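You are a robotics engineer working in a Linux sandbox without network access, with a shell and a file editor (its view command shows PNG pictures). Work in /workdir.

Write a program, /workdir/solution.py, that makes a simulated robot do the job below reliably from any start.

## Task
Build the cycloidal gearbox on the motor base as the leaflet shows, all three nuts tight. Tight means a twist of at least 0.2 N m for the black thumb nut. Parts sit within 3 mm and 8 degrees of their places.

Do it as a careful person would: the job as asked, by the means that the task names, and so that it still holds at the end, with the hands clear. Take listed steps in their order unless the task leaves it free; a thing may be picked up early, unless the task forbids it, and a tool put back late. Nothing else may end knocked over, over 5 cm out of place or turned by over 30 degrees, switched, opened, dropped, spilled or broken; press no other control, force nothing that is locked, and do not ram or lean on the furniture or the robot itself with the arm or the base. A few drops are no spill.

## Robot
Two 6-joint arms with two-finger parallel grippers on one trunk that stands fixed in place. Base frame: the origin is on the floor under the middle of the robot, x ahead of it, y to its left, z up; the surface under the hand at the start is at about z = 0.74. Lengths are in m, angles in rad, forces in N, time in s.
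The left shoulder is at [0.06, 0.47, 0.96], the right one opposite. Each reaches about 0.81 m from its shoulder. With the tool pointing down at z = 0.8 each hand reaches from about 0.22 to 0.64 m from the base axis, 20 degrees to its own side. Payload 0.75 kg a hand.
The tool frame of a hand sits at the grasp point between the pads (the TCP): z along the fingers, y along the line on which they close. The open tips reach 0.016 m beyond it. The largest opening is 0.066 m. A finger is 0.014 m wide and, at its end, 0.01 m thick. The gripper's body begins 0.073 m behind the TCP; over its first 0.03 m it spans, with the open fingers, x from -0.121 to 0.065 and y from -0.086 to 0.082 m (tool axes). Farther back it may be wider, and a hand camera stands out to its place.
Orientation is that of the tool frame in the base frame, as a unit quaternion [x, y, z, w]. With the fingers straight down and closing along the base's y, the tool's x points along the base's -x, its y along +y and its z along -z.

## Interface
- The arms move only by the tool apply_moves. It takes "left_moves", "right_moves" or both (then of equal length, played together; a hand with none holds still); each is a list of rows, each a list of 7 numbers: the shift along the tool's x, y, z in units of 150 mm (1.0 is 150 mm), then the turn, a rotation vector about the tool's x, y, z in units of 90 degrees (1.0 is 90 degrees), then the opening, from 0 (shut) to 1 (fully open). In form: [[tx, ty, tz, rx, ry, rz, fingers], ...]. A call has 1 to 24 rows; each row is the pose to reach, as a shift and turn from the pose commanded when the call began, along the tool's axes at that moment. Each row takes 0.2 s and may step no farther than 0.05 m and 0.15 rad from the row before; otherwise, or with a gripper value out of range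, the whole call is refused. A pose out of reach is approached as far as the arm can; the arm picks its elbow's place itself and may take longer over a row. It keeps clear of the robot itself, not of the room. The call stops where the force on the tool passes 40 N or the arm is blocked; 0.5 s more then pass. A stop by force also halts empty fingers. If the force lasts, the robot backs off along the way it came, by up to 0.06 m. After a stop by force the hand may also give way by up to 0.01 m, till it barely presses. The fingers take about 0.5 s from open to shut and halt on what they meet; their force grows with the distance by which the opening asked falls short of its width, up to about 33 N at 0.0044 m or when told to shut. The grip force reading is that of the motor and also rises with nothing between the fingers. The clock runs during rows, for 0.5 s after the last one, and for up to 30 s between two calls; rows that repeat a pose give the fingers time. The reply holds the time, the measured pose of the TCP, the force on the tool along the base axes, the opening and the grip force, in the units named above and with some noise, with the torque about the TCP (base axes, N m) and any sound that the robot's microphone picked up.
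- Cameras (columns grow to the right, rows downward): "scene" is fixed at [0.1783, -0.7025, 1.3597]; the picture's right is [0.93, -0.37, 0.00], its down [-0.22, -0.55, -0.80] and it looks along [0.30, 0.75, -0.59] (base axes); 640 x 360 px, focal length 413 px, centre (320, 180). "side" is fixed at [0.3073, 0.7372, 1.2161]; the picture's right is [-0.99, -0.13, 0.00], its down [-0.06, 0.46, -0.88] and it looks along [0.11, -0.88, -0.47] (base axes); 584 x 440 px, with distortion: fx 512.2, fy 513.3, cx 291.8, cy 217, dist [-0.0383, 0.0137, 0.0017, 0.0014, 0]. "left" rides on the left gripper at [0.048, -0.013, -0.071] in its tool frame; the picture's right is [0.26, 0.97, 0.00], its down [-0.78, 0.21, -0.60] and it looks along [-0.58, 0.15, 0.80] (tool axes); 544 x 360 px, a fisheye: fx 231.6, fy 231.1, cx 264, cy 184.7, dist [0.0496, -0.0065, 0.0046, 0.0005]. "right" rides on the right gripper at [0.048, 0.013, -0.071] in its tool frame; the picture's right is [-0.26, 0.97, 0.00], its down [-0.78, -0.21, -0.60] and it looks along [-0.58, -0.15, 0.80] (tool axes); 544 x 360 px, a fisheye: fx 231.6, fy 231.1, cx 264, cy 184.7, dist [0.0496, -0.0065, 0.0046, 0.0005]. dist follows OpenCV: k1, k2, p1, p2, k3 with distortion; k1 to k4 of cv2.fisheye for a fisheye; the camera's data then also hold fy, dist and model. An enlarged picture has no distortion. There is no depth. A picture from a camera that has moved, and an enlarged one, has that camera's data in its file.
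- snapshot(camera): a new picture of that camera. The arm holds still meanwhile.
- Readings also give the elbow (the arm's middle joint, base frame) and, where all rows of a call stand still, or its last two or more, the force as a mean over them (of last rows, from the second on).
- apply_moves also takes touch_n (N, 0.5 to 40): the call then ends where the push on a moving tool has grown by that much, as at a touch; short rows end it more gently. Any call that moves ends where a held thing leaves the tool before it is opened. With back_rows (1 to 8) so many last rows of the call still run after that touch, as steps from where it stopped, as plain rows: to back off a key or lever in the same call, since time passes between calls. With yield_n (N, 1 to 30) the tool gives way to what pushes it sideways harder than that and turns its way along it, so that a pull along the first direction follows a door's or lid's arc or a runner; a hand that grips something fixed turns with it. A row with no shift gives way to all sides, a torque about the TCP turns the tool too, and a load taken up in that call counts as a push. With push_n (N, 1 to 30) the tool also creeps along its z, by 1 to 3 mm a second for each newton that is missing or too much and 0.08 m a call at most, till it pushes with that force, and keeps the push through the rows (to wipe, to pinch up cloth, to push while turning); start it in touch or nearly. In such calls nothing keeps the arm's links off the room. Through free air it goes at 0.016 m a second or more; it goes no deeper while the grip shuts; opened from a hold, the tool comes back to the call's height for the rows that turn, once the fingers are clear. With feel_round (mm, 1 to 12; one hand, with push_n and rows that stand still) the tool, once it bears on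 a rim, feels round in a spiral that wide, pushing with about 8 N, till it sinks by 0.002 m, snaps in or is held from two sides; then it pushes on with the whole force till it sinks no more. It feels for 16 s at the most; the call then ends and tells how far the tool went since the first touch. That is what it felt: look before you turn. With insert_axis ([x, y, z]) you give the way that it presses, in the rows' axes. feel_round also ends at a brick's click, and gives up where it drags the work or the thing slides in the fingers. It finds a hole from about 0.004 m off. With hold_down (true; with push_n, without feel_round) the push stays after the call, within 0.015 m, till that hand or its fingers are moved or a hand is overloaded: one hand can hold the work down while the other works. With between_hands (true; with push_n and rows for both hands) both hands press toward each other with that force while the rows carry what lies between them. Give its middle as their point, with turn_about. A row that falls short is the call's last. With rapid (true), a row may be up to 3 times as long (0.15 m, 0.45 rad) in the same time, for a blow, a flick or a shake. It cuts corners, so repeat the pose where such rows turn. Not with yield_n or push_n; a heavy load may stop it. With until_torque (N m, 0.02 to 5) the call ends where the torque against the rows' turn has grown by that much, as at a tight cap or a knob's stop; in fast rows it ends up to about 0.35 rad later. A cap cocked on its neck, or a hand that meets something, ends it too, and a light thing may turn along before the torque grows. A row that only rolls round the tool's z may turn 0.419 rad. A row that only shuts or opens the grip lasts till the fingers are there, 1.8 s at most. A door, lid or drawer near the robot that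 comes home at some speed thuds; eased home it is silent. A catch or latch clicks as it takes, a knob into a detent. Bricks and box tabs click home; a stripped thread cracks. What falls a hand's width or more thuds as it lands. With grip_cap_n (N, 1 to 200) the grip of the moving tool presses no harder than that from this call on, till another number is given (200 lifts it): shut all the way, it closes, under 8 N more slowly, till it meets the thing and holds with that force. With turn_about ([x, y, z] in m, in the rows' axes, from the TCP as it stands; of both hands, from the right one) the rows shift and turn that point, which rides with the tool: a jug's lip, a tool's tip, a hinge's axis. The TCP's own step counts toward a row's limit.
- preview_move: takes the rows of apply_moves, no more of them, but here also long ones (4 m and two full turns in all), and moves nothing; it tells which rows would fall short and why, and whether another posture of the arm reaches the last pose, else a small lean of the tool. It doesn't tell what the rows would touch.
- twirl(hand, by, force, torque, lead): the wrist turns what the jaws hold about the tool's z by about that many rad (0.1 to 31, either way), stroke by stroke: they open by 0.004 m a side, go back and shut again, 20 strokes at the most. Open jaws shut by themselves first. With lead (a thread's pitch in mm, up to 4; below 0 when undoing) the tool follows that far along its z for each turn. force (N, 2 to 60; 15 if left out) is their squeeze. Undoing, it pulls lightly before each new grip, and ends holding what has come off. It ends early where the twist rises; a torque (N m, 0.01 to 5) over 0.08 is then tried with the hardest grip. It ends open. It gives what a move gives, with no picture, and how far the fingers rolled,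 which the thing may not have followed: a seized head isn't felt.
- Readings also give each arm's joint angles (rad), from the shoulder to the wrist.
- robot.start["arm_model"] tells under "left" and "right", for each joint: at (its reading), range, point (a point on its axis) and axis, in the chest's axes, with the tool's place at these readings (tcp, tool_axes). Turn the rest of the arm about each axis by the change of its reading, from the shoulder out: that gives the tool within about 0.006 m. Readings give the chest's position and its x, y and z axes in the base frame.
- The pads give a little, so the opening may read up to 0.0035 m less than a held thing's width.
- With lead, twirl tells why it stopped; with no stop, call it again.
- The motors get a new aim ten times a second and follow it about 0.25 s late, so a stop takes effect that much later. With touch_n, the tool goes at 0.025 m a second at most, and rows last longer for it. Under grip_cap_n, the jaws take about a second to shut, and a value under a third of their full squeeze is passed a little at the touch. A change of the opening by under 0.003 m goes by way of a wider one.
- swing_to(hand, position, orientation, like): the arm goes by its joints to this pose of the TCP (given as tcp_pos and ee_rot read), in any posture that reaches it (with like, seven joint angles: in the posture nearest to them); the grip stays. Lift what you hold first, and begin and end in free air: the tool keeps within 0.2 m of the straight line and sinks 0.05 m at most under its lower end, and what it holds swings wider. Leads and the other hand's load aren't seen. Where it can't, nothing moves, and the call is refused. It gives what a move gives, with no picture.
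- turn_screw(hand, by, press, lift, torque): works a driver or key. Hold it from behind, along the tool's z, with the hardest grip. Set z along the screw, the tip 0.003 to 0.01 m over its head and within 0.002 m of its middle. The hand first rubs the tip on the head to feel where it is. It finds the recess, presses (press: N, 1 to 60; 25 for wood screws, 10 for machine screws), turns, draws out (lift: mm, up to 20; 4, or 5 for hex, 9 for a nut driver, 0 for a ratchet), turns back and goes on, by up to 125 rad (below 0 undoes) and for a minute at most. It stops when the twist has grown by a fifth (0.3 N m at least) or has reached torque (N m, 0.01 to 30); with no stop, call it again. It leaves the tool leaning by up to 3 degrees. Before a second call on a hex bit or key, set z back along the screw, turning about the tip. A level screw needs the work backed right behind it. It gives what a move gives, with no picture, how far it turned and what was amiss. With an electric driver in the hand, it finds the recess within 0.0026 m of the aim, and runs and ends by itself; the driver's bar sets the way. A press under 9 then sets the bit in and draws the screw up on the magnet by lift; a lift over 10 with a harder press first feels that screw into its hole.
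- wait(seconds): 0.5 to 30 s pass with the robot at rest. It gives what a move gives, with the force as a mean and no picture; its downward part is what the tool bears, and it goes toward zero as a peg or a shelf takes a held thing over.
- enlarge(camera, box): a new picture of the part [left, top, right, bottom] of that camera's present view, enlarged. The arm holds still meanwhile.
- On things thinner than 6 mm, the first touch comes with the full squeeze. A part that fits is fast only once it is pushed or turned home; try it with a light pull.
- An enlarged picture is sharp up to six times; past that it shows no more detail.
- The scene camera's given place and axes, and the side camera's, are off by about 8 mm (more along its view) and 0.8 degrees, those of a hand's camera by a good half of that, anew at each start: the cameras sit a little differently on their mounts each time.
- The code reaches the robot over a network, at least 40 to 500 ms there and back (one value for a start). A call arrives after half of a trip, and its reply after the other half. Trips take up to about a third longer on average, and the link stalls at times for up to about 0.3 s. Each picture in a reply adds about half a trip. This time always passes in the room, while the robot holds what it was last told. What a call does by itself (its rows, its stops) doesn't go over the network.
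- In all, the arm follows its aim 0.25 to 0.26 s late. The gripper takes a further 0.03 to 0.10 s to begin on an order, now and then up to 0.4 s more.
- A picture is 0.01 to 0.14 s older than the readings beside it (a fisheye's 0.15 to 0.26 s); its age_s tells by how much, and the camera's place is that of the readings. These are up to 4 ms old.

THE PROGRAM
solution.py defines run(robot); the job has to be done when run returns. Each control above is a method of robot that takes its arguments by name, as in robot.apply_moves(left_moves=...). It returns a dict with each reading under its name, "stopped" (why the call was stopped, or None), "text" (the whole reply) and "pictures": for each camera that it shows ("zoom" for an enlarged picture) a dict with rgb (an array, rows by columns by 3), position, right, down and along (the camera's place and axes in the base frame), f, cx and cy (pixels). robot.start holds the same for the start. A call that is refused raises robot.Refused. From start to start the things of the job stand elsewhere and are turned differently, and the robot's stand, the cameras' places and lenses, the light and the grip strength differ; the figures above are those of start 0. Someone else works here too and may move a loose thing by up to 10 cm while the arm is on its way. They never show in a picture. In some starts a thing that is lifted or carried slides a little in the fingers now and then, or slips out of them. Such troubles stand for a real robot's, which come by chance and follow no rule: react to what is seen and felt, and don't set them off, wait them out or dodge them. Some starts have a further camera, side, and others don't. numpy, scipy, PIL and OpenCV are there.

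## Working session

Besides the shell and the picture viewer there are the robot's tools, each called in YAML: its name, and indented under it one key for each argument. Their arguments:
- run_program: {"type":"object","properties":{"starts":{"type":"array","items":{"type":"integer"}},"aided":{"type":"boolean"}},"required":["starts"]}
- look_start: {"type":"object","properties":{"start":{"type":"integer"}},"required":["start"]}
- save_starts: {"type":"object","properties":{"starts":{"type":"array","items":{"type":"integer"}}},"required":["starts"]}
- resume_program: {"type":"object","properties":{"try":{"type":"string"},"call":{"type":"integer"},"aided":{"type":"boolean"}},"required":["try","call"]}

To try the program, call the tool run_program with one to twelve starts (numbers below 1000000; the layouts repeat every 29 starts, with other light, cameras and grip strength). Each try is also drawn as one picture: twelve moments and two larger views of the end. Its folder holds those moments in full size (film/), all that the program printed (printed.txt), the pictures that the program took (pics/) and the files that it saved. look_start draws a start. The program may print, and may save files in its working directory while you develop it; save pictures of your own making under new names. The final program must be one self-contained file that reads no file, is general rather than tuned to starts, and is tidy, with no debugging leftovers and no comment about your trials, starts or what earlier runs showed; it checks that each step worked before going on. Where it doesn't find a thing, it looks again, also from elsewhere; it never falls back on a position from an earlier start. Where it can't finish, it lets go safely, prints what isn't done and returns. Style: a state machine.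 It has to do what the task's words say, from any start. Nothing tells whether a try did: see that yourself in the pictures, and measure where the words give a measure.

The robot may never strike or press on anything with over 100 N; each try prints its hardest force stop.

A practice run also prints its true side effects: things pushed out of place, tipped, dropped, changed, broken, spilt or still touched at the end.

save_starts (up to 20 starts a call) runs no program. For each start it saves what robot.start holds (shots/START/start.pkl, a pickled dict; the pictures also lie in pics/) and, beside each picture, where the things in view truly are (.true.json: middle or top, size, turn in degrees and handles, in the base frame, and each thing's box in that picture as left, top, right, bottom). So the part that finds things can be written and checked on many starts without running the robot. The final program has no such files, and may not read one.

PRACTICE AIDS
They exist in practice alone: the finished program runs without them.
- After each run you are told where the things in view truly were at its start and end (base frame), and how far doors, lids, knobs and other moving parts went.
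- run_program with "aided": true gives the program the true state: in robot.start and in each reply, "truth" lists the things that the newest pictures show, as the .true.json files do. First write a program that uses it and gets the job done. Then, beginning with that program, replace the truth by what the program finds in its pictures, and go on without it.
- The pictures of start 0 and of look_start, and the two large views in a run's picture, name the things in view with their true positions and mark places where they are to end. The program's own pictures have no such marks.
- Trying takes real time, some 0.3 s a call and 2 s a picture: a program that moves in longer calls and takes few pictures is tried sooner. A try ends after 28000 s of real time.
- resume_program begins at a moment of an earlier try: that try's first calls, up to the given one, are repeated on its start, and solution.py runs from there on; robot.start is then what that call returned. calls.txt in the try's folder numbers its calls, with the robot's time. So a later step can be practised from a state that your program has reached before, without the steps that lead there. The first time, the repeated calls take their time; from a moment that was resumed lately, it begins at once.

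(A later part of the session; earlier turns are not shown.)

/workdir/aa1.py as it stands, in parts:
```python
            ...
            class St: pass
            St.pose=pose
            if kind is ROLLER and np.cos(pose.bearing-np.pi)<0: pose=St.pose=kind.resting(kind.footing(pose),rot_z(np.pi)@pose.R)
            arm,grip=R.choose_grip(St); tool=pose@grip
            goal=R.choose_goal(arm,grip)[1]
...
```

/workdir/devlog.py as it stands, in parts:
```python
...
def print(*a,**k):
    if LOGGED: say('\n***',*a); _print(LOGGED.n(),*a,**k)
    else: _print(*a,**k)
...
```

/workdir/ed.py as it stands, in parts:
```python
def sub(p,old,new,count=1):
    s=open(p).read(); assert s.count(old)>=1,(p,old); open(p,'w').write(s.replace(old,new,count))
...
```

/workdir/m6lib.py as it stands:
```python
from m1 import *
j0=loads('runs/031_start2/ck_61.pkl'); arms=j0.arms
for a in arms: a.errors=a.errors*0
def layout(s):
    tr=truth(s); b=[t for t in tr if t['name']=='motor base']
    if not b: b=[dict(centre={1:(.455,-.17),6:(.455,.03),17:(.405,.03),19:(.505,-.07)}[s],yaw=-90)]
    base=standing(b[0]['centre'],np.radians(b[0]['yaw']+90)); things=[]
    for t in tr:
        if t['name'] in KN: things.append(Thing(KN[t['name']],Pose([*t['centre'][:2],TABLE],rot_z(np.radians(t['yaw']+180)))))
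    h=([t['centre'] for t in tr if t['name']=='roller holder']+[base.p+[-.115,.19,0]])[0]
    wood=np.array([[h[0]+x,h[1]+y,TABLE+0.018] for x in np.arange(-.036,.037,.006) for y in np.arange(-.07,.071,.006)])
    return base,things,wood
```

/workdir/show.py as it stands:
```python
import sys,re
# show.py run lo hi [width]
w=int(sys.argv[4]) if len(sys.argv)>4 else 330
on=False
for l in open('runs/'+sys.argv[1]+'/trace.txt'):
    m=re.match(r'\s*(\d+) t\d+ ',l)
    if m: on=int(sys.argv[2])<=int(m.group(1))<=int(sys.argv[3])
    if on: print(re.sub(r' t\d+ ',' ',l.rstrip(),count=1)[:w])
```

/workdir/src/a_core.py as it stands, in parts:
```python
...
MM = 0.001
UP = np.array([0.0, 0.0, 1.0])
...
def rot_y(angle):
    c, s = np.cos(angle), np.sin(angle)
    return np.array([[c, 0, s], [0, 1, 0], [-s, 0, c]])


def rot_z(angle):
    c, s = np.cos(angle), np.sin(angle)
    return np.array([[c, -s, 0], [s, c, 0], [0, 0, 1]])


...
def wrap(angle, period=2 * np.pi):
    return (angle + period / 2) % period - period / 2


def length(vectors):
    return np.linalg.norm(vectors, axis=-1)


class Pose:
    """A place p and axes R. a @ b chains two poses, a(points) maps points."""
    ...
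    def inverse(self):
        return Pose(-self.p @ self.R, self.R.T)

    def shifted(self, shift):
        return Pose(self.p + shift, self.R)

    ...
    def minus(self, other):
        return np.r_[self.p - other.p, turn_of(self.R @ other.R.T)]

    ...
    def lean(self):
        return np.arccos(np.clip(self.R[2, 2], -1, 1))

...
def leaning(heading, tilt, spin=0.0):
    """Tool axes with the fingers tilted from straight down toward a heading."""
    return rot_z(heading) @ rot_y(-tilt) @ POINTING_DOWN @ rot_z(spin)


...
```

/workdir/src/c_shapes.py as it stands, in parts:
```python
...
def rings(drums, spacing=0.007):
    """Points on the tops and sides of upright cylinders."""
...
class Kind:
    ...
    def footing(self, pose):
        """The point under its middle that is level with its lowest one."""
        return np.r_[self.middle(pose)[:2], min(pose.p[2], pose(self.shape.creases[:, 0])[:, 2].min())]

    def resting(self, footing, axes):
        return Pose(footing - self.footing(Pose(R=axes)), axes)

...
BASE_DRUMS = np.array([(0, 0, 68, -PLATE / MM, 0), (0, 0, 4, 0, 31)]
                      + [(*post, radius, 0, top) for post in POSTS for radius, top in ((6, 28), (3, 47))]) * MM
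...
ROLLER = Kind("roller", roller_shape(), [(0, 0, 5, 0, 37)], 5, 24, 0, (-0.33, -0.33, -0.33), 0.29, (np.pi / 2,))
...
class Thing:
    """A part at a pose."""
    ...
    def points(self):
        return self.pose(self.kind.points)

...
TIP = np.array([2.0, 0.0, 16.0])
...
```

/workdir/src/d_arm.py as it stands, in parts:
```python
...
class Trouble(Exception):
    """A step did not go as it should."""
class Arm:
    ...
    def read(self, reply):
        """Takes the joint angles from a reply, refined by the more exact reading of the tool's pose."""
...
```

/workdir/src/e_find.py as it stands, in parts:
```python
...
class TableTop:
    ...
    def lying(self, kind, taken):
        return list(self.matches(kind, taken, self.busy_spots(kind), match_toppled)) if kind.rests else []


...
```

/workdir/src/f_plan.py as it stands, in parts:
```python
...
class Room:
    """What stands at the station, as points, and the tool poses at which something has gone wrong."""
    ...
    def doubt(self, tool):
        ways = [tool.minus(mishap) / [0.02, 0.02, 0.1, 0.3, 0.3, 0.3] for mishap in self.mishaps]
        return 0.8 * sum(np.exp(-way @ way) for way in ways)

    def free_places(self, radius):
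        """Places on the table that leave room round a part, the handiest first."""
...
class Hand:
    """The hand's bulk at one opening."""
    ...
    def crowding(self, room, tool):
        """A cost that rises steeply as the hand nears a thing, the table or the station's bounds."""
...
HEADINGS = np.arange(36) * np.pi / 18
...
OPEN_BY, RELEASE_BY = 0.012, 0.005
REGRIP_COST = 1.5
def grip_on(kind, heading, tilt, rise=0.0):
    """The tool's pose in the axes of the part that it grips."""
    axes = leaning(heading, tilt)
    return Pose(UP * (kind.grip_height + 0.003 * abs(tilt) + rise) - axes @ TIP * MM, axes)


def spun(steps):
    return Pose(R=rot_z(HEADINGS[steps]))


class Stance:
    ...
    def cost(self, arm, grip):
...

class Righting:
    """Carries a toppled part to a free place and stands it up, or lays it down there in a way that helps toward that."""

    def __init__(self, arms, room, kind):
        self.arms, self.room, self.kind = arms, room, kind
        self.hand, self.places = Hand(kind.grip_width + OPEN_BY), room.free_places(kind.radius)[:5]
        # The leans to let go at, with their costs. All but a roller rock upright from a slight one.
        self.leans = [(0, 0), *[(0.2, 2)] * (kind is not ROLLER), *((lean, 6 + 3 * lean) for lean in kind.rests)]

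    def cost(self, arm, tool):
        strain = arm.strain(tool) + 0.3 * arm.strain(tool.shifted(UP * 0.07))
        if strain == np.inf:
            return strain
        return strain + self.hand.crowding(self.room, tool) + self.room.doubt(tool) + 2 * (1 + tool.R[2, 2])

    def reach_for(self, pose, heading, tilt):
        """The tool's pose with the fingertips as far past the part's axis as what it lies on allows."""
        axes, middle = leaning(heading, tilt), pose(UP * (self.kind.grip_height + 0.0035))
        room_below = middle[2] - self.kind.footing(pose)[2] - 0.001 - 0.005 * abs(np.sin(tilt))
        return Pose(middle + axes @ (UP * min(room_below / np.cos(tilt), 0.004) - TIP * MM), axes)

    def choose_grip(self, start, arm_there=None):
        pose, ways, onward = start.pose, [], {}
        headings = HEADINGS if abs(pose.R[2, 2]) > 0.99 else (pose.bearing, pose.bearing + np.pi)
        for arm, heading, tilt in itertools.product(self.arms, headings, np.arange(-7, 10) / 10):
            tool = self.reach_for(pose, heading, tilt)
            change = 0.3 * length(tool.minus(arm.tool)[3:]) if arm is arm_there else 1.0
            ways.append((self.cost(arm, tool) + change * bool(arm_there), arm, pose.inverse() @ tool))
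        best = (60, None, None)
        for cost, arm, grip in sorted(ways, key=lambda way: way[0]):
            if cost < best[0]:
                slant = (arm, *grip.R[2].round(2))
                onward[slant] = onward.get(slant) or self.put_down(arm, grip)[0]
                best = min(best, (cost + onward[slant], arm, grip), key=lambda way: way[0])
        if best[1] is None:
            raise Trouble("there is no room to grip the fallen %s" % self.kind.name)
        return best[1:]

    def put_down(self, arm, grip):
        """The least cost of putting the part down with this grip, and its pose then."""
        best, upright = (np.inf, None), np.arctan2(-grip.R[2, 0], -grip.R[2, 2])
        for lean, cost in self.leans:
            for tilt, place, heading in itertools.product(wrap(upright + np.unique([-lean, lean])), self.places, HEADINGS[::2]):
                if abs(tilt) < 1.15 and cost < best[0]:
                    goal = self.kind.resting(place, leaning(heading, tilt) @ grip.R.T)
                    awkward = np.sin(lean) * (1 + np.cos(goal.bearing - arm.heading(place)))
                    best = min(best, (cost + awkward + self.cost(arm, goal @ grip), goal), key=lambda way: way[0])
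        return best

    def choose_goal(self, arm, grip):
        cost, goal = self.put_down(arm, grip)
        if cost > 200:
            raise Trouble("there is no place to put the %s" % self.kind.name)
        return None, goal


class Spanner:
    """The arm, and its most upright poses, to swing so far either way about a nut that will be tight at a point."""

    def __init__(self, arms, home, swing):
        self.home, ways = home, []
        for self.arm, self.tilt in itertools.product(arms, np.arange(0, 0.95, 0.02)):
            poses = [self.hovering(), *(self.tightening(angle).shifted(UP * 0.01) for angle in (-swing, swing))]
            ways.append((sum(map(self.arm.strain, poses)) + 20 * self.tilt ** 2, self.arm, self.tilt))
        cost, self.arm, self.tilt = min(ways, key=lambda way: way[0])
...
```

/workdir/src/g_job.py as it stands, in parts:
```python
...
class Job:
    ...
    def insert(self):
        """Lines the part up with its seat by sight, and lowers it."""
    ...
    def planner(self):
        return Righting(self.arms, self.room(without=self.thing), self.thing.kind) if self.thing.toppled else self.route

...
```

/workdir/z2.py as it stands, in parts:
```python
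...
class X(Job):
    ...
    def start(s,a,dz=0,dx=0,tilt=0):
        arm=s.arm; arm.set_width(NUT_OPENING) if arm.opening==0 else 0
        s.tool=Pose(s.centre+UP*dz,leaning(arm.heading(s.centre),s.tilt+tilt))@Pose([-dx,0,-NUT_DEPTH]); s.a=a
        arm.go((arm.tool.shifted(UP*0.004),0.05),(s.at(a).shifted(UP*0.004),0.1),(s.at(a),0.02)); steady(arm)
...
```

```bash
cd /workdir; cat runs/044_start21/trace.txt | cut -c1-420; cat /tmp/aa1.txt
```

```text
  0 t0 recover w8.0 
  4 t5 survey 
  38 t79 search_gearbox ongear 0.36/991 (-0.5,-1.2,0.1) lean 0.05 
  38 t106 take_stock [('ca', 0.429, 0.113)] 
38 t118 choose plan left tilt 0.48 cost 0.7 
  39 t138 approach cam [0.429 0.113] look 0.89 (1.7,1.3,1.4,1103.2) look 0.88 (1.7,0.1,1.4,1103.5) look 0.56 L1.76 (0.1,2.1,4.8,204.1) look 0.52 L1.47 (2.4,0.2,1.6,83.2) look 0.81 L3.14 (0.4,0.1,1.3,-1847.0) plan left tilt 0.47 cost 1.0 look 0.88 (-0.4,0.1,0.1,-11.6) look 0.88 (0.8,0.1,0.1,1091.8) look 0.52 L1.36 (0.3,2.3,-0.2,24.9) look 0.56 L1.78 (-0.1,1.7,4.4,25.2) look 0.81 L3.14 (0.8,-0.1,-0.1,-2224.5) plan left
  45 t173 take go (-0.7,0.9,-1.4) look 0.89 (-0.2,0.1,-0.4,10.6) go (1.0,-0.5,0.1) w16.8 go (0.8,-1.0,-0.1) 
  50 t186 bring hand 0.89 (-0.6,0.7,0.3,-0.3,-6.3) seat 1.1 
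  53 t195 insert hand 0.84 (-0.1,0.1,0.4,4.4,13.6) base 0.77/480 (-0.2,1.0,0.9,1.1) off (-2.5,-1.1,62.6,7.1,2.2,-21.0) go (-1.0,0.4,-3.4) base 0.77/457 (-0.2,-0.3,0.6,-1.5) off (-0.8,0.8,34.8,5.1,4.6,2.2) go (-1.0,1.0,-2.2) go (-1.1,0.8,-3.9) go (-0.9,1.2,-3.0) go (0.4,-0.3,1.8) go (-0.3,0.4,-4.1) go (0.2,-0.1,-0.0) go (-0.4,0.4,-1.8) go (0.1,-0.4,3.1) hand 0.81 (0.1,-0.1,-0.2,4.7,2.7) base 0.77/251 (0.0,-0.2,0.6,1.0
  67 t218 inspect base 0.78/458 (-0.3,0.2,0.4,0.0) seated 0.82 (0.2,-0.1,0.1,-0.1) 
68 t220 choose 
  68 t220 finish 
*** The gearbox is built and its three nuts are tight. 
*** calls 70 real 226 s 
9 roller l1.57 [ 0.47 -0.16] 9s r t0.40 c0.9 -> lean 1.57 t0.40 c0.7 | r t0.50 c2.1 -> lean 0.00 t1.07 c1.8
10 roller l1.57 [ 0.32 -0.02] 4s r t0.70 c5.6 -> lean 0.00 t0.87 c1.2
10 cam l1.57 [ 0.55 -0.08] 2s r t0.40 c0.6 -> lean 0.20 t0.97 c1.7
2 nut l3.14 [0.62 0.15] 10s l t0.70 c1.4 -> lean 1.57 t0.87 c1.2 | l t0.70 c2.7 -> lean 0.00 t0.87 c1.3
18 flange l1.43 [ 0.46 -0.27] 2s r t0.30 c0.7 -> lean 0.00 t1.13 c1.7
9 roller l1.57 [0.5  0.15] 3s l t0.50 c1.1 -> lean 0.00 t1.07 c2.7
15 roller l1.57 [0.35 0.15] 12s l t0.10 c0.6 -> lean 1.57 t0.10 c0.6 | l t0.10 c0.6 -> lean 1.57 t0.10 c0.6 | l t0.10 c0.6 -> lean 1.57 t0.10 c0.6 | l t0.10 c0.6 -> lean 1.57 t0.10 c0.6
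4 cam l3.14 [0.59 0.23] 17s l t0.90 c2.1 -> lean 1.57 t0.67 c1.1 | l t0.40 c0.7 -> lean 1.57 t0.40 c0.3 | l t0.60 c2.1 -> lean 0.00 t0.97 c2.0
12 nut l0.87 [0.48 0.25] 3s l t0.30 c1.9 -> lean 0.00 t0.57 c0.8
9 flange l1.43 [0.51 0.09] 4s l t0.40 c2.1 -> lean 1.43 t0.40 c0.2 | l t0.40 c0.6 -> lean 0.20 t0.83 c1.1
17 roller l1.57 [0.4  0.24] 8s l t0.00 c0.6 -> lean 1.57 t0.00 c0.6 | l t0.00 c0.6 -> lean 1.57 t0.00 c0.6 | l t0.00 c0.6 -> lean 1.57 t0.00 c0.6 | l t0.00 c0.6 -> lean 1.57 t0.00 c0.6
3 roller l1.57 [ 0.49 -0.27] 5s r t0.70 c7.3 -> lean 0.00 t0.87 c1.3
9 cam l3.14 [0.57 0.13] 14s l t0.60 c1.1 -> lean 1.57 t0.97 c2.1 | r t0.80 c2.9 -> lean 1.57 t0.80 c1.3 | r t0.70 c1.5 -> lean 0.00 t0.87 c1.2
5 nut l0.87 [ 0.55 -0.22] 3s r t0.50 c0.5 -> lean 0.00 t0.37 c0.2
6 flange l1.43 [ 0.57 -0.14] 1s r t0.50 c2.0 -> lean 0.00 t0.93 c1.0
15 roller l1.57 [ 0.47 -0.18] 3s r t0.50 c0.9 -> lean 0.00 t1.07 c1.8
6 roller l1.57 [0.54 0.11] 12s l t0.10 c1.9 -> lean 1.57 t0.10 c0.6 | l t0.10 c0.6 -> lean 1.57 t0.10 c0.6 | l t0.10 c0.6 -> lean 1.57 t0.10 c0.6 | l t0.10 c0.6 -> lean 1.57 t0.10 c0.6
17 cam l3.14 [0.45 0.19] 34s l t0.00 c0.2 -> lean 3.14 t0.00 c0.2 | l t0.00 c0.2 -> lean 3.14 t0.00 c0.2 | l t0.00 c0.2 -> lean 3.14 t0.00 c0.2 | l t0.00 c0.2 -> lean 3.14 t0.00 c0.2
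19 nut l1.57 [ 0.41 -0.2 ] 5s r t0.10 c0.1 -> lean 0.87 t0.60 c0.7 | r t0.20 c0.2 -> lean 0.00 t0.67 c0.6
17 flange l1.43 [0.53 0.15] 2s l t0.50 c0.8 -> lean 0.00 t0.93 c1.5
5 roller l1.57 [ 0.41 -0.27] 3s r t0.50 c5.6 -> lean 0.00 t1.07 c1.8
8 roller l1.57 [ 0.38 -0.17] 4s r t0.60 c7.7 -> lean 0.00 t0.97 c2.6
18 cam l3.14 [0.62 0.07] 7s l t0.90 c2.3 -> lean 1.57 t0.67 c1.0 | l t0.60 c1.9 -> lean 0.00 t0.97 c2.1
/workdir/aa1.py:22: RuntimeWarning: invalid value encountered in arccos
  o.append('%s t%.2f c%.1f -> lean %.2f t%.2f c%.1f'%(arm.name[0],np.arccos(-tool.R[2,2]),R.cost(arm,tool),goal.lean,np.arccos(-(goal@grip).R[2,2]),R.cost(arm,goal@grip)))
14 nut l3.14 [0.49 0.25] 14s l t0.90 c2.1 -> lean 1.57 t0.67 c0.9 | l t0.10 c0.5 -> lean 0.87 t0.80 c1.2 | l tnan c0.2 -> lean 0.00 t0.87 c1.4
7 flange l1.98 [ 0.35 -0.16] 6s r t0.80 c1.8 -> lean 0.20 t0.98 c1.2
5 roller l1.57 [ 0.62 -0.12] 0s there is no room to grip the fallen roller
15 roller l1.57 [ 0.47 -0.06] 12s r t0.10 c1.7 -> lean 1.57 t0.10 c0.7 | r t0.10 c0.6 -> lean 1.57 t0.10 c0.6 | r t0.10 c0.6 -> lean 1.57 t0.10 c0.6 | r t0.10 c0.6 -> lean 1.57 t0.10 c0.6
11 cam l1.57 [0.58 0.05] 0s there is no room to grip the fallen cam
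12 nut l1.57 [0.34 0.03] 9s r t0.90 c11.5 -> lean 1.57 t0.90 c1.2 | r t0.60 c1.1 -> lean 0.00 t0.97 c1.6
19 flange l1.43 [0.68 0.06] 0s l t0.90 c1.9 -> lean 0.00 t0.53 c0.5
17 roller l1.57 [0.4  0.28] 3s l t0.70 c7.3 -> lean 0.00 t0.87 c2.5
12 roller l1.57 [0.49 0.05] 0s r t0.90 c3.9 -> lean 0.00 t0.67 c0.5
9 cam l3.14 [ 0.28 -0.17] 18s r t0.70 c0.9 -> lean 1.57 t0.87 c1.6 | r t0.70 c1.5 -> lean 0.00 t0.87 c1.2
7 nut l0.87 [0.58 0.08] 9s l t0.40 c0.7 -> lean 0.87 t0.40 c0.2 | l t0.30 c0.4 -> lean 0.00 t0.57 c0.4
14 flange l1.98 [0.28 0.  ] 9s l t0.10 c0.0 -> lean 1.43 t0.45 c0.2 | l t0.50 c1.0 -> lean 0.00 t0.93 c1.2
19 roller l1.57 [ 0.37 -0.21] 3s r t0.50 c3.1 -> lean 0.00 t1.07 c1.5
9 roller l1.57 [0.49 0.12] 12s l t0.00 c0.8 -> lean 1.57 t0.00 c0.6 | r t0.50 c1.0 -> lean 0.00 t1.07 c1.8
1 cam l3.14 [ 0.37 -0.39] 17s r t0.90 c2.1 -> lean 1.57 t0.67 c1.0 | r t0.40 c0.7 -> lean 0.20 t0.97 c2.5
7 nut l1.57 [0.55 0.05] 0s there is no room to grip the fallen nut
11 flange l1.43 [ 0.41 -0.21] 5s r t0.50 c0.9 -> lean 0.00 t0.93 c1.0
```

```bash
cd /workdir && cat > aa2.py <<'E'
from m6lib import *
for s in range(20):
    base,things,wood=layout(s)
    pts=np.concatenate([base(rings(BASE_DRUMS)),wood,*[t.points() for t in things]])
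    room=Room(base.p,pts,[]); kind=ROLLER; R=Righting(arms,room,kind); P=room.free_places(kind.radius); t=time.time(); o=[]
    for arm in arms:
      for tilt in (1.07,0.87,-0.67,-0.8):
        C=np.array([[R.cost(arm,Pose(p)@grip_on(kind,h,tilt,0.001)) for h in HEADINGS[::2]] for p in P]).min(1)
        o.append('%s%+.1f %.1f/%.1f@%d'%(arm.name[0],tilt,min(C[:5].min(),99),min(C.min(),99),C.argmin()))
    print(s,base.p[:2],len(P),' '.join(o),'%.0fs'%(time.time()-t),flush=True)
E
timeout 550 python3 aa2.py
```

```text
0 [ 0.405 -0.02 ] 17 r+1.1 2.2/1.4@12 r+0.9 1.3/1.1@11 r-0.7 0.9/0.4@11 r-0.8 1.1/0.7@12 l+1.1 2.5/2.0@7 l+0.9 1.2/1.2@2 l-0.7 0.6/0.6@4 l-0.8 0.9/0.9@4 3s
1 [ 0.455 -0.17 ] 15 r+1.1 2.7/1.4@11 r+0.9 1.2/1.1@13 r-0.7 0.5/0.4@11 r-0.8 1.1/0.7@12 l+1.1 2.6/2.4@5 l+0.9 1.3/1.3@0 l-0.7 0.8/0.8@0 l-0.8 1.0/1.0@0 3s
2 [0.455 0.03 ] 16 r+1.1 1.7/1.7@3 r+0.9 1.1/1.1@3 r-0.7 0.5/0.4@13 r-0.8 0.8/0.8@13 l+1.1 2.6/2.1@10 l+0.9 1.2/1.1@8 l-0.7 0.7/0.5@8 l-0.8 1.2/0.6@8 3s
3 [ 0.455 -0.02 ] 17 r+1.1 1.7/1.7@4 r+0.9 1.1/1.1@3 r-0.7 0.5/0.5@1 r-0.8 0.9/0.9@3 l+1.1 2.2/2.0@7 l+0.9 1.4/1.2@13 l-0.7 0.8/0.5@6 l-0.8 1.2/0.8@13 2s
4 [0.455 0.03 ] 15 r+1.1 1.5/1.5@2 r+0.9 1.1/1.1@5 r-0.7 0.5/0.5@5 r-0.8 0.8/0.8@2 l+1.1 1.6/1.6@4 l+0.9 1.2/1.1@12 l-0.7 0.7/0.4@12 l-0.8 0.9/0.9@4 2s
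5 [ 0.455 -0.07 ] 15 r+1.1 1.7/1.5@9 r+0.9 1.2/1.1@13 r-0.7 0.6/0.4@13 r-0.8 1.2/0.6@13 l+1.1 2.0/2.0@0 l+0.9 1.2/1.1@5 l-0.7 0.8/0.6@5 l-0.8 1.0/1.0@0 3s
6 [0.455 0.03 ] 16 r+1.1 1.8/1.8@1 r+0.9 1.1/1.1@4 r-0.7 0.5/0.5@4 r-0.8 0.8/0.8@4 l+1.1 2.6/1.6@5 l+0.9 1.2/1.2@5 l-0.7 0.8/0.6@7 l-0.8 1.2/0.9@5 4s
7 [0.455 0.03 ] 16 r+1.1 1.5/1.5@2 r+0.9 1.1/1.1@2 r-0.7 0.5/0.5@4 r-0.8 0.8/0.8@2 l+1.1 2.1/2.1@3 l+0.9 1.2/1.2@0 l-0.7 0.6/0.6@1 l-0.8 1.3/1.3@4 3s
8 [ 0.455 -0.07 ] 16 r+1.1 7.9/1.6@10 r+0.9 1.5/1.1@6 r-0.7 0.6/0.5@10 r-0.8 0.9/0.8@6 l+1.1 5.4/2.7@9 l+0.9 1.3/1.3@3 l-0.7 0.7/0.7@2 l-0.8 1.0/1.0@3 3s
9 [ 0.455 -0.07 ] 16 r+1.1 1.8/1.4@5 r+0.9 1.1/1.1@9 r-0.7 0.5/0.4@12 r-0.8 0.8/0.6@12 l+1.1 2.6/2.6@1 l+0.9 1.3/1.3@2 l-0.7 0.7/0.7@4 l-0.8 1.1/1.1@2 3s
10 [0.455 0.03 ] 16 r+1.1 2.0/2.0@3 r+0.9 1.2/1.1@5 r-0.7 0.7/0.5@5 r-0.8 0.9/0.9@2 l+1.1 1.6/1.6@3 l+0.9 1.2/1.1@13 l-0.7 0.6/0.5@13 l-0.8 0.9/0.7@13 3s
11 [ 0.405 -0.02 ] 16 r+1.1 1.8/1.5@5 r+0.9 1.1/1.1@12 r-0.7 0.6/0.5@12 r-0.8 1.1/0.7@5 l+1.1 4.7/1.7@11 l+0.9 1.2/1.1@11 l-0.7 0.7/0.5@11 l-0.8 1.1/0.7@11 3s
12 [0.405 0.08 ] 16 r+1.1 1.8/1.8@2 r+0.9 1.1/1.1@4 r-0.7 0.5/0.5@4 r-0.8 0.8/0.8@4 l+1.1 3.5/1.7@13 l+0.9 1.2/1.1@11 l-0.7 0.8/0.4@11 l-0.8 2.9/0.6@11 3s
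13 [ 0.455 -0.12 ] 15 r+1.1 1.6/1.6@8 r+0.9 1.2/1.1@8 r-0.7 0.6/0.5@8 r-0.8 1.0/0.6@8 l+1.1 2.7/2.7@1 l+0.9 1.3/1.3@0 l-0.7 0.8/0.7@7 l-0.8 1.0/1.0@2 2s
14 [0.455 0.03 ] 16 r+1.1 2.0/1.6@6 r+0.9 1.1/1.1@6 r-0.7 0.6/0.4@6 r-0.8 0.8/0.7@6 l+1.1 2.9/1.7@5 l+0.9 1.1/1.1@2 l-0.7 0.6/0.5@9 l-0.8 1.2/0.8@9 3s
15 [0.505 0.08 ] 16 r+1.1 1.8/1.8@1 r+0.9 1.2/1.2@0 r-0.7 0.6/0.6@1 r-0.8 0.9/0.9@1 l+1.1 2.1/1.5@9 l+0.9 1.2/1.1@9 l-0.7 0.7/0.5@9 l-0.8 1.0/0.8@9 2s
16 [ 0.455 -0.07 ] 18 r+1.1 1.6/1.5@11 r+0.9 1.1/1.1@11 r-0.7 0.5/0.4@11 r-0.8 0.7/0.6@11 l+1.1 2.0/2.0@2 l+0.9 1.2/1.2@0 l-0.7 0.7/0.6@12 l-0.8 1.0/1.0@4 3s
17 [0.405 0.03 ] 15 r+1.1 1.6/1.5@13 r+0.9 1.2/1.1@13 r-0.7 0.5/0.5@3 r-0.8 0.8/0.7@13 l+1.1 2.8/1.5@10 l+0.9 1.6/1.1@10 l-0.7 0.6/0.4@10 l-0.8 1.5/0.6@10 3s
18 [ 0.455 -0.07 ] 16 r+1.1 1.7/1.4@13 r+0.9 1.2/1.1@13 r-0.7 0.6/0.4@8 r-0.8 0.8/0.6@13 l+1.1 1.9/1.9@0 l+0.9 1.4/1.3@5 l-0.7 0.7/0.6@12 l-0.8 1.3/1.3@0 3s
19 [ 0.505 -0.07 ] 16 r+1.1 1.5/1.5@4 r+0.9 1.1/1.1@4 r-0.7 0.5/0.5@7 r-0.8 0.7/0.7@4 l+1.1 1.9/1.9@0 l+0.9 1.2/1.2@3 l-0.7 0.7/0.7@0 l-0.8 1.0/1.0@0 2s
```

```bash
cd /workdir && for d in runs/0[2-4]*; do n=$(grep -c "not in the fingers\|leaves\|slipped\|left the" $d/printed.txt 2>/dev/null); [ "$n" != "0" ] && echo $d $(grep "not in the fingers\|leaves\|slipped\|left the" $d/printed.txt | cut -c1-90 | tr '\n' ';'); done; ls runs | sed -n '30,200p' | tr '\n' ' '
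```

```text
runs/029_start0 turned 882 [13.8 -6.8 64.7] q5 0.30 Fz 1.1 Tz -0.03 0.011 0.0 stopped in row 10 (right han;
runs/038_start4 836 Setback: stopped in row 8 (right hand): the held thing left the tool; the commanded po;
runs/038_start6 601 Setback: stopped in row 4 (left hand): the held thing left the tool; the commanded pos;
runs/038_start8 712 Setback: stopped in row 6 (right hand): the held thing left the tool; the commanded po;
runs/040_start14 741 Setback: stopped in row 10 (left hand): the held thing left the tool; the commanded po;
runs/040_start15 847 Setback: stopped in row 10 (left hand): the held thing left the tool; the commanded po;860 Setback: stopped in row 14 (left hand): the held thing left the tool; the commanded po;874 Setback: stopped in row 8 (left hand): the held thing left the tool; the commanded pos;927 Setback: stopped in row 10 (left hand): the held thing left the tool; the commanded po;940 Setback: stopped in row 10 (left hand): the held thing left the tool; the commanded po;953 Setback: stopped in row 7 (left hand): the held thing left the tool; the commanded pos;
runs/040_start19 835 Setback: stopped in row 10 (right hand): the held thing left the tool; the commanded p;
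runs/041_start3 510 Setback: stopped in row 4 (right hand): the held thing left the tool; the commanded po;
runs/042_start20 76 Setback: stopped in row 9 (left hand): the held thing left the tool; the commanded pose;316 Setback: the disc is not in the fingers;
runs/042_start21 71 Setback: the cam is not in the fingers;
021_start0 022_start0 023_start0 024_start0 025_start0 026_start0 027_start0 028_start0 029_start0 030_start0 031_start10 031_start2 031_start4 031_start5 031_start6 031_start7 031_start8 031_start9 032_start0 033_start0 034_start0 035_start0 035_start2 036_start12 036_start19 036_start2 036_start3 037_start0 037_start19 037_start2 037_start3 038_start1 038_start4 038_start6 038_start8 039_start1 040_start14 040_start15 040_start19 040_start2 041_start17 041_start3 041_start43 041_start48 042_start20 042_start21 042_start22 042_start23 043_start0 043_start1 043_start2 043_start3 044_start21 
```

```bash
cd /workdir && python3 show.py 041_start3 495 560 260; echo; python3 show.py 042_start20 60 80 300;  python3 show.py 042_start20 296 320 300; echo; python3 show.py 042_start21 71 180 200; grep -n "left the tool" runs/042_start20/printed.txt | cut -c1-400
```

```text
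  495 tighten base 0.64/1431 (-0.0,0.2,0.1,-3.2) seated 0.87 (-0.1,-0.3,-6.7,-0.0) PAST 27.0 (0.846, -90.0) go (0.3,1.7,-0.3) w24.6 T16 T5 T18 T30 T27 T25 T9 T21 T1
*** Setback: stopped in row 4 (right hand): the held thing left the tool; the commanded pose is now the measured one
  510 recover w9.0
  514 revisit
  515 inspect base 0.53/1948 (-1.4,-7.6,0.6,-129.3) seated 0.85 (-0.5,-0.2,-6.4,-0.0) PAST 28.0 (0.846, -98.0)
  516 screw base 0.65/1368 (-0.5,0.1,0.1,-1.9) seated 0.87 (-0.2,-0.2,-6.6,-0.0) PAST 28.0 (0.846, -98.0)
  518 tighten base 0.65/1552 (-0.0,0.1,0.3,0.9) seated 0.87 (-0.2,-0.2,-6.6,-0.0) PAST 28.0 (0.846, -98.0) go (0.5,1.3,-0.6) w25.1 T14 T17 T10 T19 T21 T13 T10 T23 T17 T18 T22 w43.7 go (-0.4,0.7,0.7)
  536 tighten base 0.65/1556 (-0.1,-0.4,0.1,-3.6) seated 0.88 (-0.3,-0.3,-6.5,0.0) PAST 29.0 (0.846, -98.0) go (-0.1,-1.2,-1.2) w24.9 T15 T25 T18 T19 T27 T19 T15 T24 T16 T12 T25 w43.9 go (-0.4,0.6,0.7)
  554 tighten base 0.65/1520 (0.0,0.4,0.1,0.3) seated 0.86 (-0.3,-0.3,-6.4,0.0) PAST 30.0 (0.846, -98.0) go (-0.4,1.1,0.1) w24.8 T13 T20 T17 T14 T21 T10 T10 T15 T24 T11 T21 w43.8 go (-0.1,-0.2,-0.2)

  67 take_stock [('co', 0.577, -0.047), ('di', 0.622, 0.267), ('fl', 0.586, 0.119), ('ca', 0.441, 0.249), ('nu', 0.34, 0.018), ('nu', 0.418, -0.025), ('nu', 0.466, -0.139), ('ro', 0.66, 0.175), ('ro', 0.355, 0.154), ('ro', 0.295, 0.101), ('ro', 0.495, 0.256), ('ro', 0.432, 0.318), ('ro', 0.487, 0.30
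67 choose plan left tilt 0.03 cost 0.0
  67 approach cam [0.441 0.249] look 0.87 (-0.4,1.6,1.2,2613.8) plan left tilt 0.09 cost 0.0
  69 take go (1.5,-1.1,2.1) look 0.89 (-0.3,-0.0,-0.6,14.1) go (0.5,-1.3,1.3) w17.2 go (-0.7,0.2,-1.3)
  74 bring hand 0.89 (0.1,-1.3,0.2,3.2,-1.5) seat 0.4
*** Setback: stopped in row 9 (left hand): the held thing left the tool; the commanded pose is now the measured one
  76 recover w8.1
  80 survey
  303 inspect base 0.69/1163 (0.0,-0.2,0.5,-2.6) seated 0.61 (0.3,0.0,-0.2,0.0)
304 choose plan left tilt 0.18 cost 0.1
  304 approach disc [0.622 0.264] look 0.83 (-0.0,1.9,0.8,34.4) plan left tilt 0.18 cost 0.1
  307 take go (0.2,0.5,-2.6) look 0.87 (0.0,-0.1,-0.2,0.8) go (-1.7,0.5,-3.3) go (0.5,0.1,0.5) w22.5 go (-0.2,0.6,-2.7)
  313 bring hand 0.84 (-0.4,-0.3,-0.2,-0.8,-0.1) seat 0.7
  315 insert
*** Setback: the disc is not in the fingers
  316 recover w7.6
  320 survey

  71 bring
*** Setback: the cam is not in the fingers
  71 recover w7.8
  75 survey
  105 take_stock [('co', 0.572, -0.251), ('di', 0.58, 0.148), ('fl', 0.31, -0.003), ('ca', 0.44, -0.228), ('nu', 0.362, -0.237), ('nu', 0.325, -0.337), ('nu', 0.443, -0.227), ('ro', 0.57, -0.008), ('r
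105 choose plan right tilt 0.00 cost 2.6
  105 approach cam [ 0.44  -0.228] look 0.42 (5.8,7.1,-10.3,1113.1)
*** Setback: the cam is not where it was seen
  108 recover
  111 survey
  141 take_stock [('co', 0.572, -0.253), ('di', 0.578, 0.147), ('fl', 0.312, -0.004), ('ca', 0.365, -0.238), ('nu', 0.362, -0.237), ('nu', 0.443, -0.227), ('nu', 0.325, -0.337), ('ro', 0.57, -0.008), 
141 choose plan right tilt 0.02 cost 2.7
  142 approach cam [ 0.365 -0.238] look 0.49 (3.2,0.9,-8.0,2.7)
*** Setback: the cam is not where it was seen
  144 recover
  147 survey
  177 take_stock [('co', 0.572, -0.251), ('di', 0.58, 0.149), ('fl', 0.31, -0.003), ('ca', 0.328, -0.335), ('nu', 0.362, -0.237), ('nu', 0.443, -0.227), ('nu', 0.325, -0.337), ('ro', 0.284, -0.149), (
177 choose plan right tilt 0.00 cost 2.7
  178 approach cam [ 0.328 -0.335] look 0.48 (0.3,-6.3,-3.0,-839.5)
*** Setback: the cam is not where it was seen
  180 recover
1:76 Setback: stopped in row 9 (left hand): the held thing left the tool; the commanded pose is now the measured one
```

```bash
cd /workdir && cat ed.py && cat > /tmp/e1.py <<'E'
import sys; sys.path.insert(0,'/workdir')
from ed import *
s=open(F).read()
a=s.index('class Righting:'); b=s.index('class Spanner:')
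s=s[:a]+'''class Righting:
    """Carries a toppled part to a free place and stands it up, or lays it down there so that another grip can."""

    def __init__(self, arms, room, thing):
        self.arms, self.room, self.thing, self.kind = arms, room, thing, thing.kind
        self.hand, self.places = Hand(self.kind.grip_width + OPEN_BY), room.free_places(self.kind.radius)[:6]
        self.known = {}

    def remembered(self, key, reckon):
        if key not in self.known:
            self.known[key] = reckon()
        return self.known[key]

    def cost(self, arm, tool):
        strain = arm.strain(tool) + 0.3 * arm.strain(tool.shifted(UP * 0.07))
        if strain == np.inf:
            return strain
        return strain + self.hand.crowding(self.room, tool) + self.room.doubt(tool) + 2 * (1 + tool.R[2, 2])

    def reach_for(self, pose, heading, tilt):
        """The tool's pose with the fingertips as far past the part's axis as what it lies on allows."""
        axes, middle = leaning(heading, tilt), pose(UP * (self.kind.grip_height + 0.0035))
        room_below = middle[2] - self.kind.footing(pose)[2] - 0.001 - 0.005 * abs(np.sin(tilt))
        return Pose(middle + axes @ (UP * min(room_below / np.cos(tilt), 0.004) - TIP * MM), axes)

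    def grips(self, lying):
        """Each way to take the part: its cost, the arm, the grip and the part's pose. Either end of a roller may be its top."""
        for pose in (lying, lying @ Pose(UP * self.kind.height, rot_y(np.pi)))[:2 if self.kind is ROLLER else 1]:
            headings = HEADINGS if abs(pose.R[2, 2]) > 0.99 else (pose.bearing, pose.bearing + np.pi)
            for arm, heading, tilt in itertools.product(self.arms, headings, np.arange(-7, 10) / 10):
                tool = self.reach_for(pose, heading, tilt)
                yield self.cost(arm, tool), arm, pose.inverse() @ tool, pose

    def goals(self, arm, grip, leans):
        """The poses with one of some leans in which this grip can put the part down, with their costs."""
        upright = np.arctan2(-grip.R[2, 0], -grip.R[2, 2])
        tilts = [tilt for lean in leans for tilt in wrap(upright + np.unique([-lean, lean])) if abs(tilt) < 1.15]
        goals = [self.kind.resting(place, leaning(heading, tilt) @ grip.R.T)
                 for tilt, place, heading in itertools.product(tilts, self.places, HEADINGS[::2])]
        return [(self.cost(arm, goal @ grip), goal) for goal in goals]

    def stand_up(self, arm, grip):
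        """The least cost of standing the part up with this grip, and its pose. All but a roller rock back from a slight lean."""
        def reckon():
            goals = self.goals(arm, grip, [0] if self.kind is ROLLER else [0, 0.2])
            return cheapest((cost + 10 * goal.lean, goal) for cost, goal in goals)

        return self.remembered((arm, *grip.R[2].round(2)), reckon)

    def prospect(self, lying):
        """What it will cost to get the part on its foot from a pose."""
        def reckon():
            direct = [] if lying.lean > 3 else [way for way in self.grips(lying) if way[0] < 10]
            return min([10 + 3 * lying.lean] + [cost + self.stand_up(arm, grip)[0] for cost, arm, grip, _ in direct])

        return self.remembered((*self.kind.middle(lying).round(2), *lying.R[:, 2].round(1)), reckon)

    def put_down(self, arm, grip):
        """The least cost of putting the part down with this grip and going on, and its pose then."""
        best = self.stand_up(arm, grip)
        if best[0] > 2 * REGRIP_COST + 2:
            for cost, goal in sorted(self.goals(arm, grip, self.kind.rests), key=lambda way: way[0]):
                if cost + 2 * REGRIP_COST + 2 < best[0]:
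                    best = cheapest([best, (cost + 2 * REGRIP_COST + self.prospect(goal), goal)])
        return best

    def choose_grip(self, start, arm_there=None):
        """The arm and the grip to take the part with. An arm that is there already rather stays as it is."""
        def change(arm, tool):
            return 0.3 * length(tool.minus(arm.tool)[3:]) if arm is arm_there else float(bool(arm_there))

        ways = [(cost + change(arm, pose @ grip), arm, grip, pose) for cost, arm, grip, pose in self.grips(start.pose)]
        best = cheapest((cost + self.stand_up(arm, grip)[0], arm, grip, pose) for cost, arm, grip, pose in ways if cost < 60)
        for cost, arm, grip, pose in sorted(ways, key=lambda way: way[0]):
            if cost + 2 * REGRIP_COST + 3 < min(best[0], 60):
                onward = self.remembered((*grip.R[2].round(2), arm), lambda: self.put_down(arm, grip)[0])
                best = cheapest([best, (cost + onward, arm, grip, pose)])
        if best[0] > 60:
            raise Trouble("there is no room to grip the fallen %s" % self.kind.name)
        self.thing.pose = best[3]
        return best[1:3]

    def choose_goal(self, arm, grip):
        cost, goal = self.put_down(arm, grip)
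        if cost > 200:
            raise Trouble("there is no place to put the %s" % self.kind.name)
        return None, goal


'''+s[b:]
s=s.replace('''def spun(steps):''','''def cheapest(ways):
    return min(ways, key=lambda way: way[0], default=(np.inf, None))


def spun(steps):''')
open(F,'w').write(s)
sub(G,'Righting(self.arms, self.room(without=self.thing), self.thing.kind)','Righting(self.arms, self.room(without=self.thing), self.thing)')
E
python3 /tmp/e1.py
python3 - <<'E'
s=open('/workdir/aa1.py').read()
s=s.replace("R=Righting(arms,room,kind)","th=Thing(kind,pose); R=Righting(arms,room,th)").replace("            if kind is ROLLER and np.cos(pose.bearing-np.pi)<0: pose=St.pose=kind.resting(kind.footing(pose),rot_z(np.pi)@pose.R)\n","").replace("tool=pose@grip","tool=th.pose@grip").replace("np.arccos(-tool.R[2,2])","np.arcsin(-tool.R[2,0])").replace("np.arccos(-(goal@grip).R[2,2])","np.arcsin(-(goal@grip).R[2,0])")
open('/workdir/aa1.py','w').write(s)
E
(timeout 400 python3 aa1.py 1 40 > /tmp/aa1.txt 2>&1 &) ; timeout 400 python3 aa1.py 2 40 > /tmp/aa2.txt 2>&1; cat /tmp/aa1.txt /tmp/aa2.txt
```

```text
def sub(p,old,new,count=1):
    s=open(p).read(); assert s.count(old)>=1,(p,old); open(p,'w').write(s.replace(old,new,count))
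def between(p,a,b,new):
    s=open(p).read(); i=s.index(a); k=s.index(b,i) if b else len(s); open(p,'w').write(s[:i]+new+s[k:])
A,B,C,D,E_,F,G=['src/'+n+'.py' for n in 'a_core b_vision c_shapes d_arm e_find f_plan g_job'.split()]
9 roller l1.57 [ 0.47 -0.16] 2s r t-0.60 c1.2 -> lean 0.00 t0.97 c1.3
10 roller l1.57 [ 0.32 -0.02] 2s l t-0.50 c1.1 -> lean 0.00 t1.07 c1.6
10 cam l1.57 [ 0.55 -0.08] 2s r t-0.40 c0.6 -> lean 0.20 t0.97 c1.7
2 nut l3.14 [0.62 0.15] 19s l t-0.70 c1.4 -> lean 1.57 t0.87 c1.9 | r t0.90 c1.8 -> lean 0.00 t-0.67 c0.7
18 flange l1.43 [ 0.46 -0.27] 4s r t-0.30 c0.7 -> lean 0.00 t1.13 c1.7
9 roller l1.57 [0.5  0.15] 1s l t-0.50 c1.1 -> lean 0.00 t1.07 c2.7
15 roller l1.57 [0.35 0.15] 14s l t-0.10 c0.6 -> lean 1.57 t-0.10 c0.7 | l t-0.70 c1.3 -> lean 0.00 t0.87 c1.2
4 cam l3.14 [0.59 0.23] 18s l t0.90 c2.1 -> lean 1.57 t-0.67 c2.8 | r t-0.40 c0.8 -> lean 0.20 t0.97 c1.3
12 nut l0.87 [0.48 0.25] 10s l t0.20 c1.7 -> lean 0.00 t-0.67 c1.0
9 flange l1.43 [0.51 0.09] 19s l t0.50 c1.9 -> lean 1.43 t0.50 c0.4 | r t0.50 c0.6 -> lean 0.00 t-0.93 c0.9
17 roller l1.57 [0.4  0.24] 1s l t-0.70 c1.0 -> lean 0.00 t0.87 c1.3
3 roller l1.57 [ 0.49 -0.27] 1s r t-0.50 c0.8 -> lean 0.00 t1.07 c976.1
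9 cam l3.14 [0.57 0.13] 19s l t0.90 c2.1 -> lean 1.57 t-0.67 c1.3 | r t-0.60 c1.4 -> lean 0.00 t0.97 c1.3
5 nut l0.87 [ 0.55 -0.22] 10s r t-0.50 c0.5 -> lean 0.00 t0.37 c0.2
6 flange l1.43 [ 0.57 -0.14] 2s r t0.50 c2.0 -> lean 0.00 t-0.93 c1.0
15 roller l1.57 [ 0.47 -0.18] 1s r t-0.50 c0.9 -> lean 0.00 t1.07 c1.8
6 roller l1.57 [0.54 0.11] 25s l t0.10 c1.9 -> lean 1.57 t0.10 c0.6 | l t-0.50 c0.9 -> lean 0.00 t1.07 c12.8
17 cam l3.14 [0.45 0.19] 17s l t0.90 c2.0 -> lean 1.57 t-0.67 c9.5 | l t0.70 c1.8 -> lean 0.20 t-0.67 c1.9
19 nut l1.57 [ 0.41 -0.2 ] 10s r t-0.00 c0.1 -> lean 1.57 t-0.00 c0.0 | r t-0.60 c0.4 -> lean 0.00 t0.97 c1.4
17 flange l1.43 [0.53 0.15] 4s l t-0.50 c0.8 -> lean 0.00 t0.93 c1.5
5 roller l1.57 [ 0.41 -0.27] 2s r t0.70 c1.5 -> lean 0.00 t-0.87 c1.7
8 roller l1.57 [ 0.38 -0.17] 2s r t-0.60 c1.2 -> lean 0.00 t0.97 c2.8
18 cam l3.14 [0.62 0.07] 17s l t0.90 c2.3 -> lean 1.57 t-0.67 c1.3 | l t-0.70 c1.4 -> lean 0.00 t0.87 c1.3
14 nut l3.14 [0.49 0.25] 18s l t0.90 c2.1 -> lean 1.57 t-0.67 c0.9 | r t-0.70 c0.7 -> lean 0.00 t0.87 c1.3
7 flange l1.98 [ 0.35 -0.16] 1s r t0.80 c1.8 -> lean 0.20 t-0.98 c1.2
5 roller l1.57 [ 0.62 -0.12] 0s there is no room to grip the fallen roller
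15 roller l1.57 [ 0.47 -0.06] 2s r t0.90 c3.8 -> lean 0.00 t-0.67 c0.6
11 cam l1.57 [0.58 0.05] 0s there is no room to grip the fallen cam
12 nut l1.57 [0.34 0.03] 17s r t0.90 c11.5 -> lean 1.57 t0.90 c1.6 | r t-0.70 c0.7 -> lean 0.00 t0.87 c1.2
19 flange l1.43 [0.68 0.06] 0s l t0.90 c1.9 -> lean 0.00 t-0.53 c0.5
17 roller l1.57 [0.4  0.28] 1s l t0.70 c1.5 -> lean 0.00 t-0.87 cinf
12 roller l1.57 [0.49 0.05] 2s r t0.90 c3.9 -> lean 0.00 t-0.67 c0.5
9 cam l3.14 [ 0.28 -0.17] 33s r t-0.70 c0.9 -> lean 1.57 t0.87 c1.6 | r t-0.60 c1.2 -> lean 0.00 t0.97 c1.3
7 nut l0.87 [0.58 0.08] 32s l t0.50 c0.4 -> lean 0.87 t0.50 c0.4 | r t0.30 c0.3 -> lean 0.00 t-0.57 c0.4
14 flange l1.98 [0.28 0.  ] 14s l t0.00 c0.0 -> lean 1.43 t-0.55 c0.4 | l t0.50 c0.6 -> lean 0.00 t-0.93 c1.2
19 roller l1.57 [ 0.37 -0.21] 1s r t-0.50 c3.1 -> lean 0.00 t1.07 c1.5
9 roller l1.57 [0.49 0.12] 1s l t-0.50 c2.7 -> lean 0.00 t1.07 c2.7
1 cam l3.14 [ 0.37 -0.39] 16s r t0.90 c2.1 -> lean 1.57 t-0.67 c1.0 | r t-0.40 c0.7 -> lean 0.20 t0.97 c2.5
7 nut l1.57 [0.55 0.05] 0s there is no room to grip the fallen nut
11 flange l1.43 [ 0.41 -0.21] 7s r t0.50 c0.9 -> lean 0.00 t-0.93 c1.0
16 roller l1.57 [ 0.31 -0.02] 3s l t-0.50 c1.1 -> lean 0.00 t1.07 c2.0
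5 roller l1.57 [ 0.34 -0.3 ] 24s r t-0.10 c0.7 -> lean 1.57 t-0.10 c0.7 | r t0.90 c2.0 -> lean 0.00 t-0.67 c0.6
4 cam l3.14 [ 0.48 -0.15] 27s r t-0.70 c1.2 -> lean 1.57 t0.87 c1.6 | r t-0.60 c0.9 -> lean 0.00 t0.97 c1.3
13 nut l3.14 [ 0.62 -0.02] 14s r t0.90 c4.8 -> lean 1.57 t-0.67 c1.0 | r t0.90 c1.3 -> lean 0.00 t-0.67 c0.7
0 flange l1.43 [0.39 0.08] 6s l t-0.70 c0.7 -> lean 0.00 t0.73 c0.8
9 roller l1.57 [0.52 0.11] 15s l t-0.00 c1.0 -> lean 1.57 t-0.00 c0.6 | r t-0.50 c1.0 -> lean 0.00 t1.07 c1.4
2 roller l1.57 [0.49 0.22] 23s l t-0.10 c0.6 -> lean 1.57 t-0.10 c0.6 | r t-0.60 c1.5 -> lean 0.00 t0.97 c1.3
9 cam l3.14 [0.5 0.1] 19s l t-0.70 c1.8 -> lean 1.57 t0.87 c2.1 | r t-0.60 c1.4 -> lean 0.00 t0.97 c1.3
1 nut l3.14 [ 0.35 -0.38] 21s r t0.90 c2.0 -> lean 1.57 t-0.67 c1.7 | r t-0.70 c1.1 -> lean 0.00 t0.87 c1.9
10 flange l1.98 [0.63 0.08] 0s there is no room to grip the fallen flange
15 roller l1.57 [ 0.4  -0.09] 2s r t-0.50 c2.1 -> lean 0.00 t1.07 c1.8
8 roller l1.57 [0.28 0.1 ] 27s l t-0.10 c0.7 -> lean 1.57 t-0.10 c0.7 | l t-0.70 c1.3 -> lean 0.00 t0.87 c1.3
5 cam l1.57 [ 0.55 -0.03] 0s there is no room to grip the fallen cam
3 nut l1.57 [ 0.29 -0.13] 17s r t0.30 c0.6 -> lean 1.57 t0.30 c0.3 | r t-0.60 c0.6 -> lean 0.00 t0.97 c1.6
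5 flange l1.98 [ 0.28 -0.18] 17s r t0.10 c0.1 -> lean 1.43 t0.65 c0.6 | l t0.50 c0.7 -> lean 0.00 t-0.93 c1.3
12 roller l1.57 [ 0.26 -0.15] 2s r t-0.70 c1.1 -> lean 0.00 t0.87 c1.1
16 roller l1.57 [ 0.44 -0.16] 3s r t-0.50 c1.7 -> lean 0.00 t1.07 c1.7
14 cam l1.57 [ 0.28 -0.15] 19s r t-0.30 c3.7 -> lean 1.57 t-0.30 c0.4 | r t-0.70 c0.8 -> lean 0.00 t0.87 c1.2
15 nut l1.57 [0.43 0.14] 3s l t-0.60 c1.3 -> lean 0.00 t0.97 c1.5
13 flange l1.98 [ 0.62 -0.35] 24s r t0.10 c0.2 -> lean 1.43 t0.65 c0.8 | r t0.50 c0.7 -> lean 0.00 t-0.93 c0.9
19 roller l1.57 [ 0.6 -0.3] 11s r t-0.00 c0.7 -> lean 1.57 t-0.00 c0.6 | r t-0.70 c1.0 -> lean 0.00 t0.87 c1.1
11 roller l1.57 [0.39 0.07] 9s l t-0.50 c1.7 -> lean 0.00 t1.07 c5.7
18 cam l3.14 [ 0.63 -0.01] 1s there is no room to grip the fallen cam
2 nut l0.87 [ 0.56 -0.02] 0s there is no room to grip the fallen nut
7 flange l1.98 [0.59 0.06] 0s there is no room to grip the fallen flange
12 roller l1.57 [ 0.42 -0.03] 19s r t0.30 c0.8 -> lean 1.57 t0.30 c0.9 | r t-0.70 c1.1 -> lean 0.00 t0.87 c1.3
3 roller l1.57 [ 0.57 -0.22] 1s r t-0.50 c1.1 -> lean 0.00 t1.07 c1.7
2 cam l3.14 [0.36 0.1 ] 27s r t-0.70 c1.5 -> lean 1.57 t0.87 c1.6 | r t-0.60 c1.5 -> lean 0.00 t0.97 c1.6
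7 nut l3.14 [0.31 0.01] 19s r t-0.60 c1.3 -> lean 1.57 t0.97 c1.5 | r t-0.60 c0.8 -> lean 0.00 t0.97 c1.4
10 flange l1.98 [0.52 0.23] 12s l t-0.00 c0.1 -> lean 1.43 t-0.55 c0.4 | l t0.50 c0.6 -> lean 0.00 t-0.93 c1.1
17 roller l1.57 [0.57 0.14] 1s l t-0.70 c1.6 -> lean 0.00 t0.87 c1.3
3 roller l1.57 [ 0.63 -0.14] 0s there is no room to grip the fallen roller
11 cam l1.57 [0.33 0.06] 11s l t0.40 c0.6 -> lean 1.57 t0.40 c0.6 | r t-0.60 c0.8 -> lean 0.00 t0.97 c1.4
0 nut l0.87 [0.41 0.07] 0s there is no room to grip the fallen nut
11 flange l1.98 [ 0.27 -0.18] 13s r t-0.00 c0.0 -> lean 1.43 t0.55 c0.7 | r t0.70 c0.9 -> lean 0.00 t-0.73 c0.6
16 roller l1.57 [ 0.6  -0.19] 1s r t-0.60 c1.2 -> lean 0.00 t0.97 c1.3
16 roller l1.57 [ 0.36 -0.29] 1s r t-0.50 c0.9 -> lean 0.00 t1.07 cinf
12 cam l1.57 [ 0.48 -0.03] 3s r t-0.40 c1.5 -> lean 0.20 t0.97 c1.3
```

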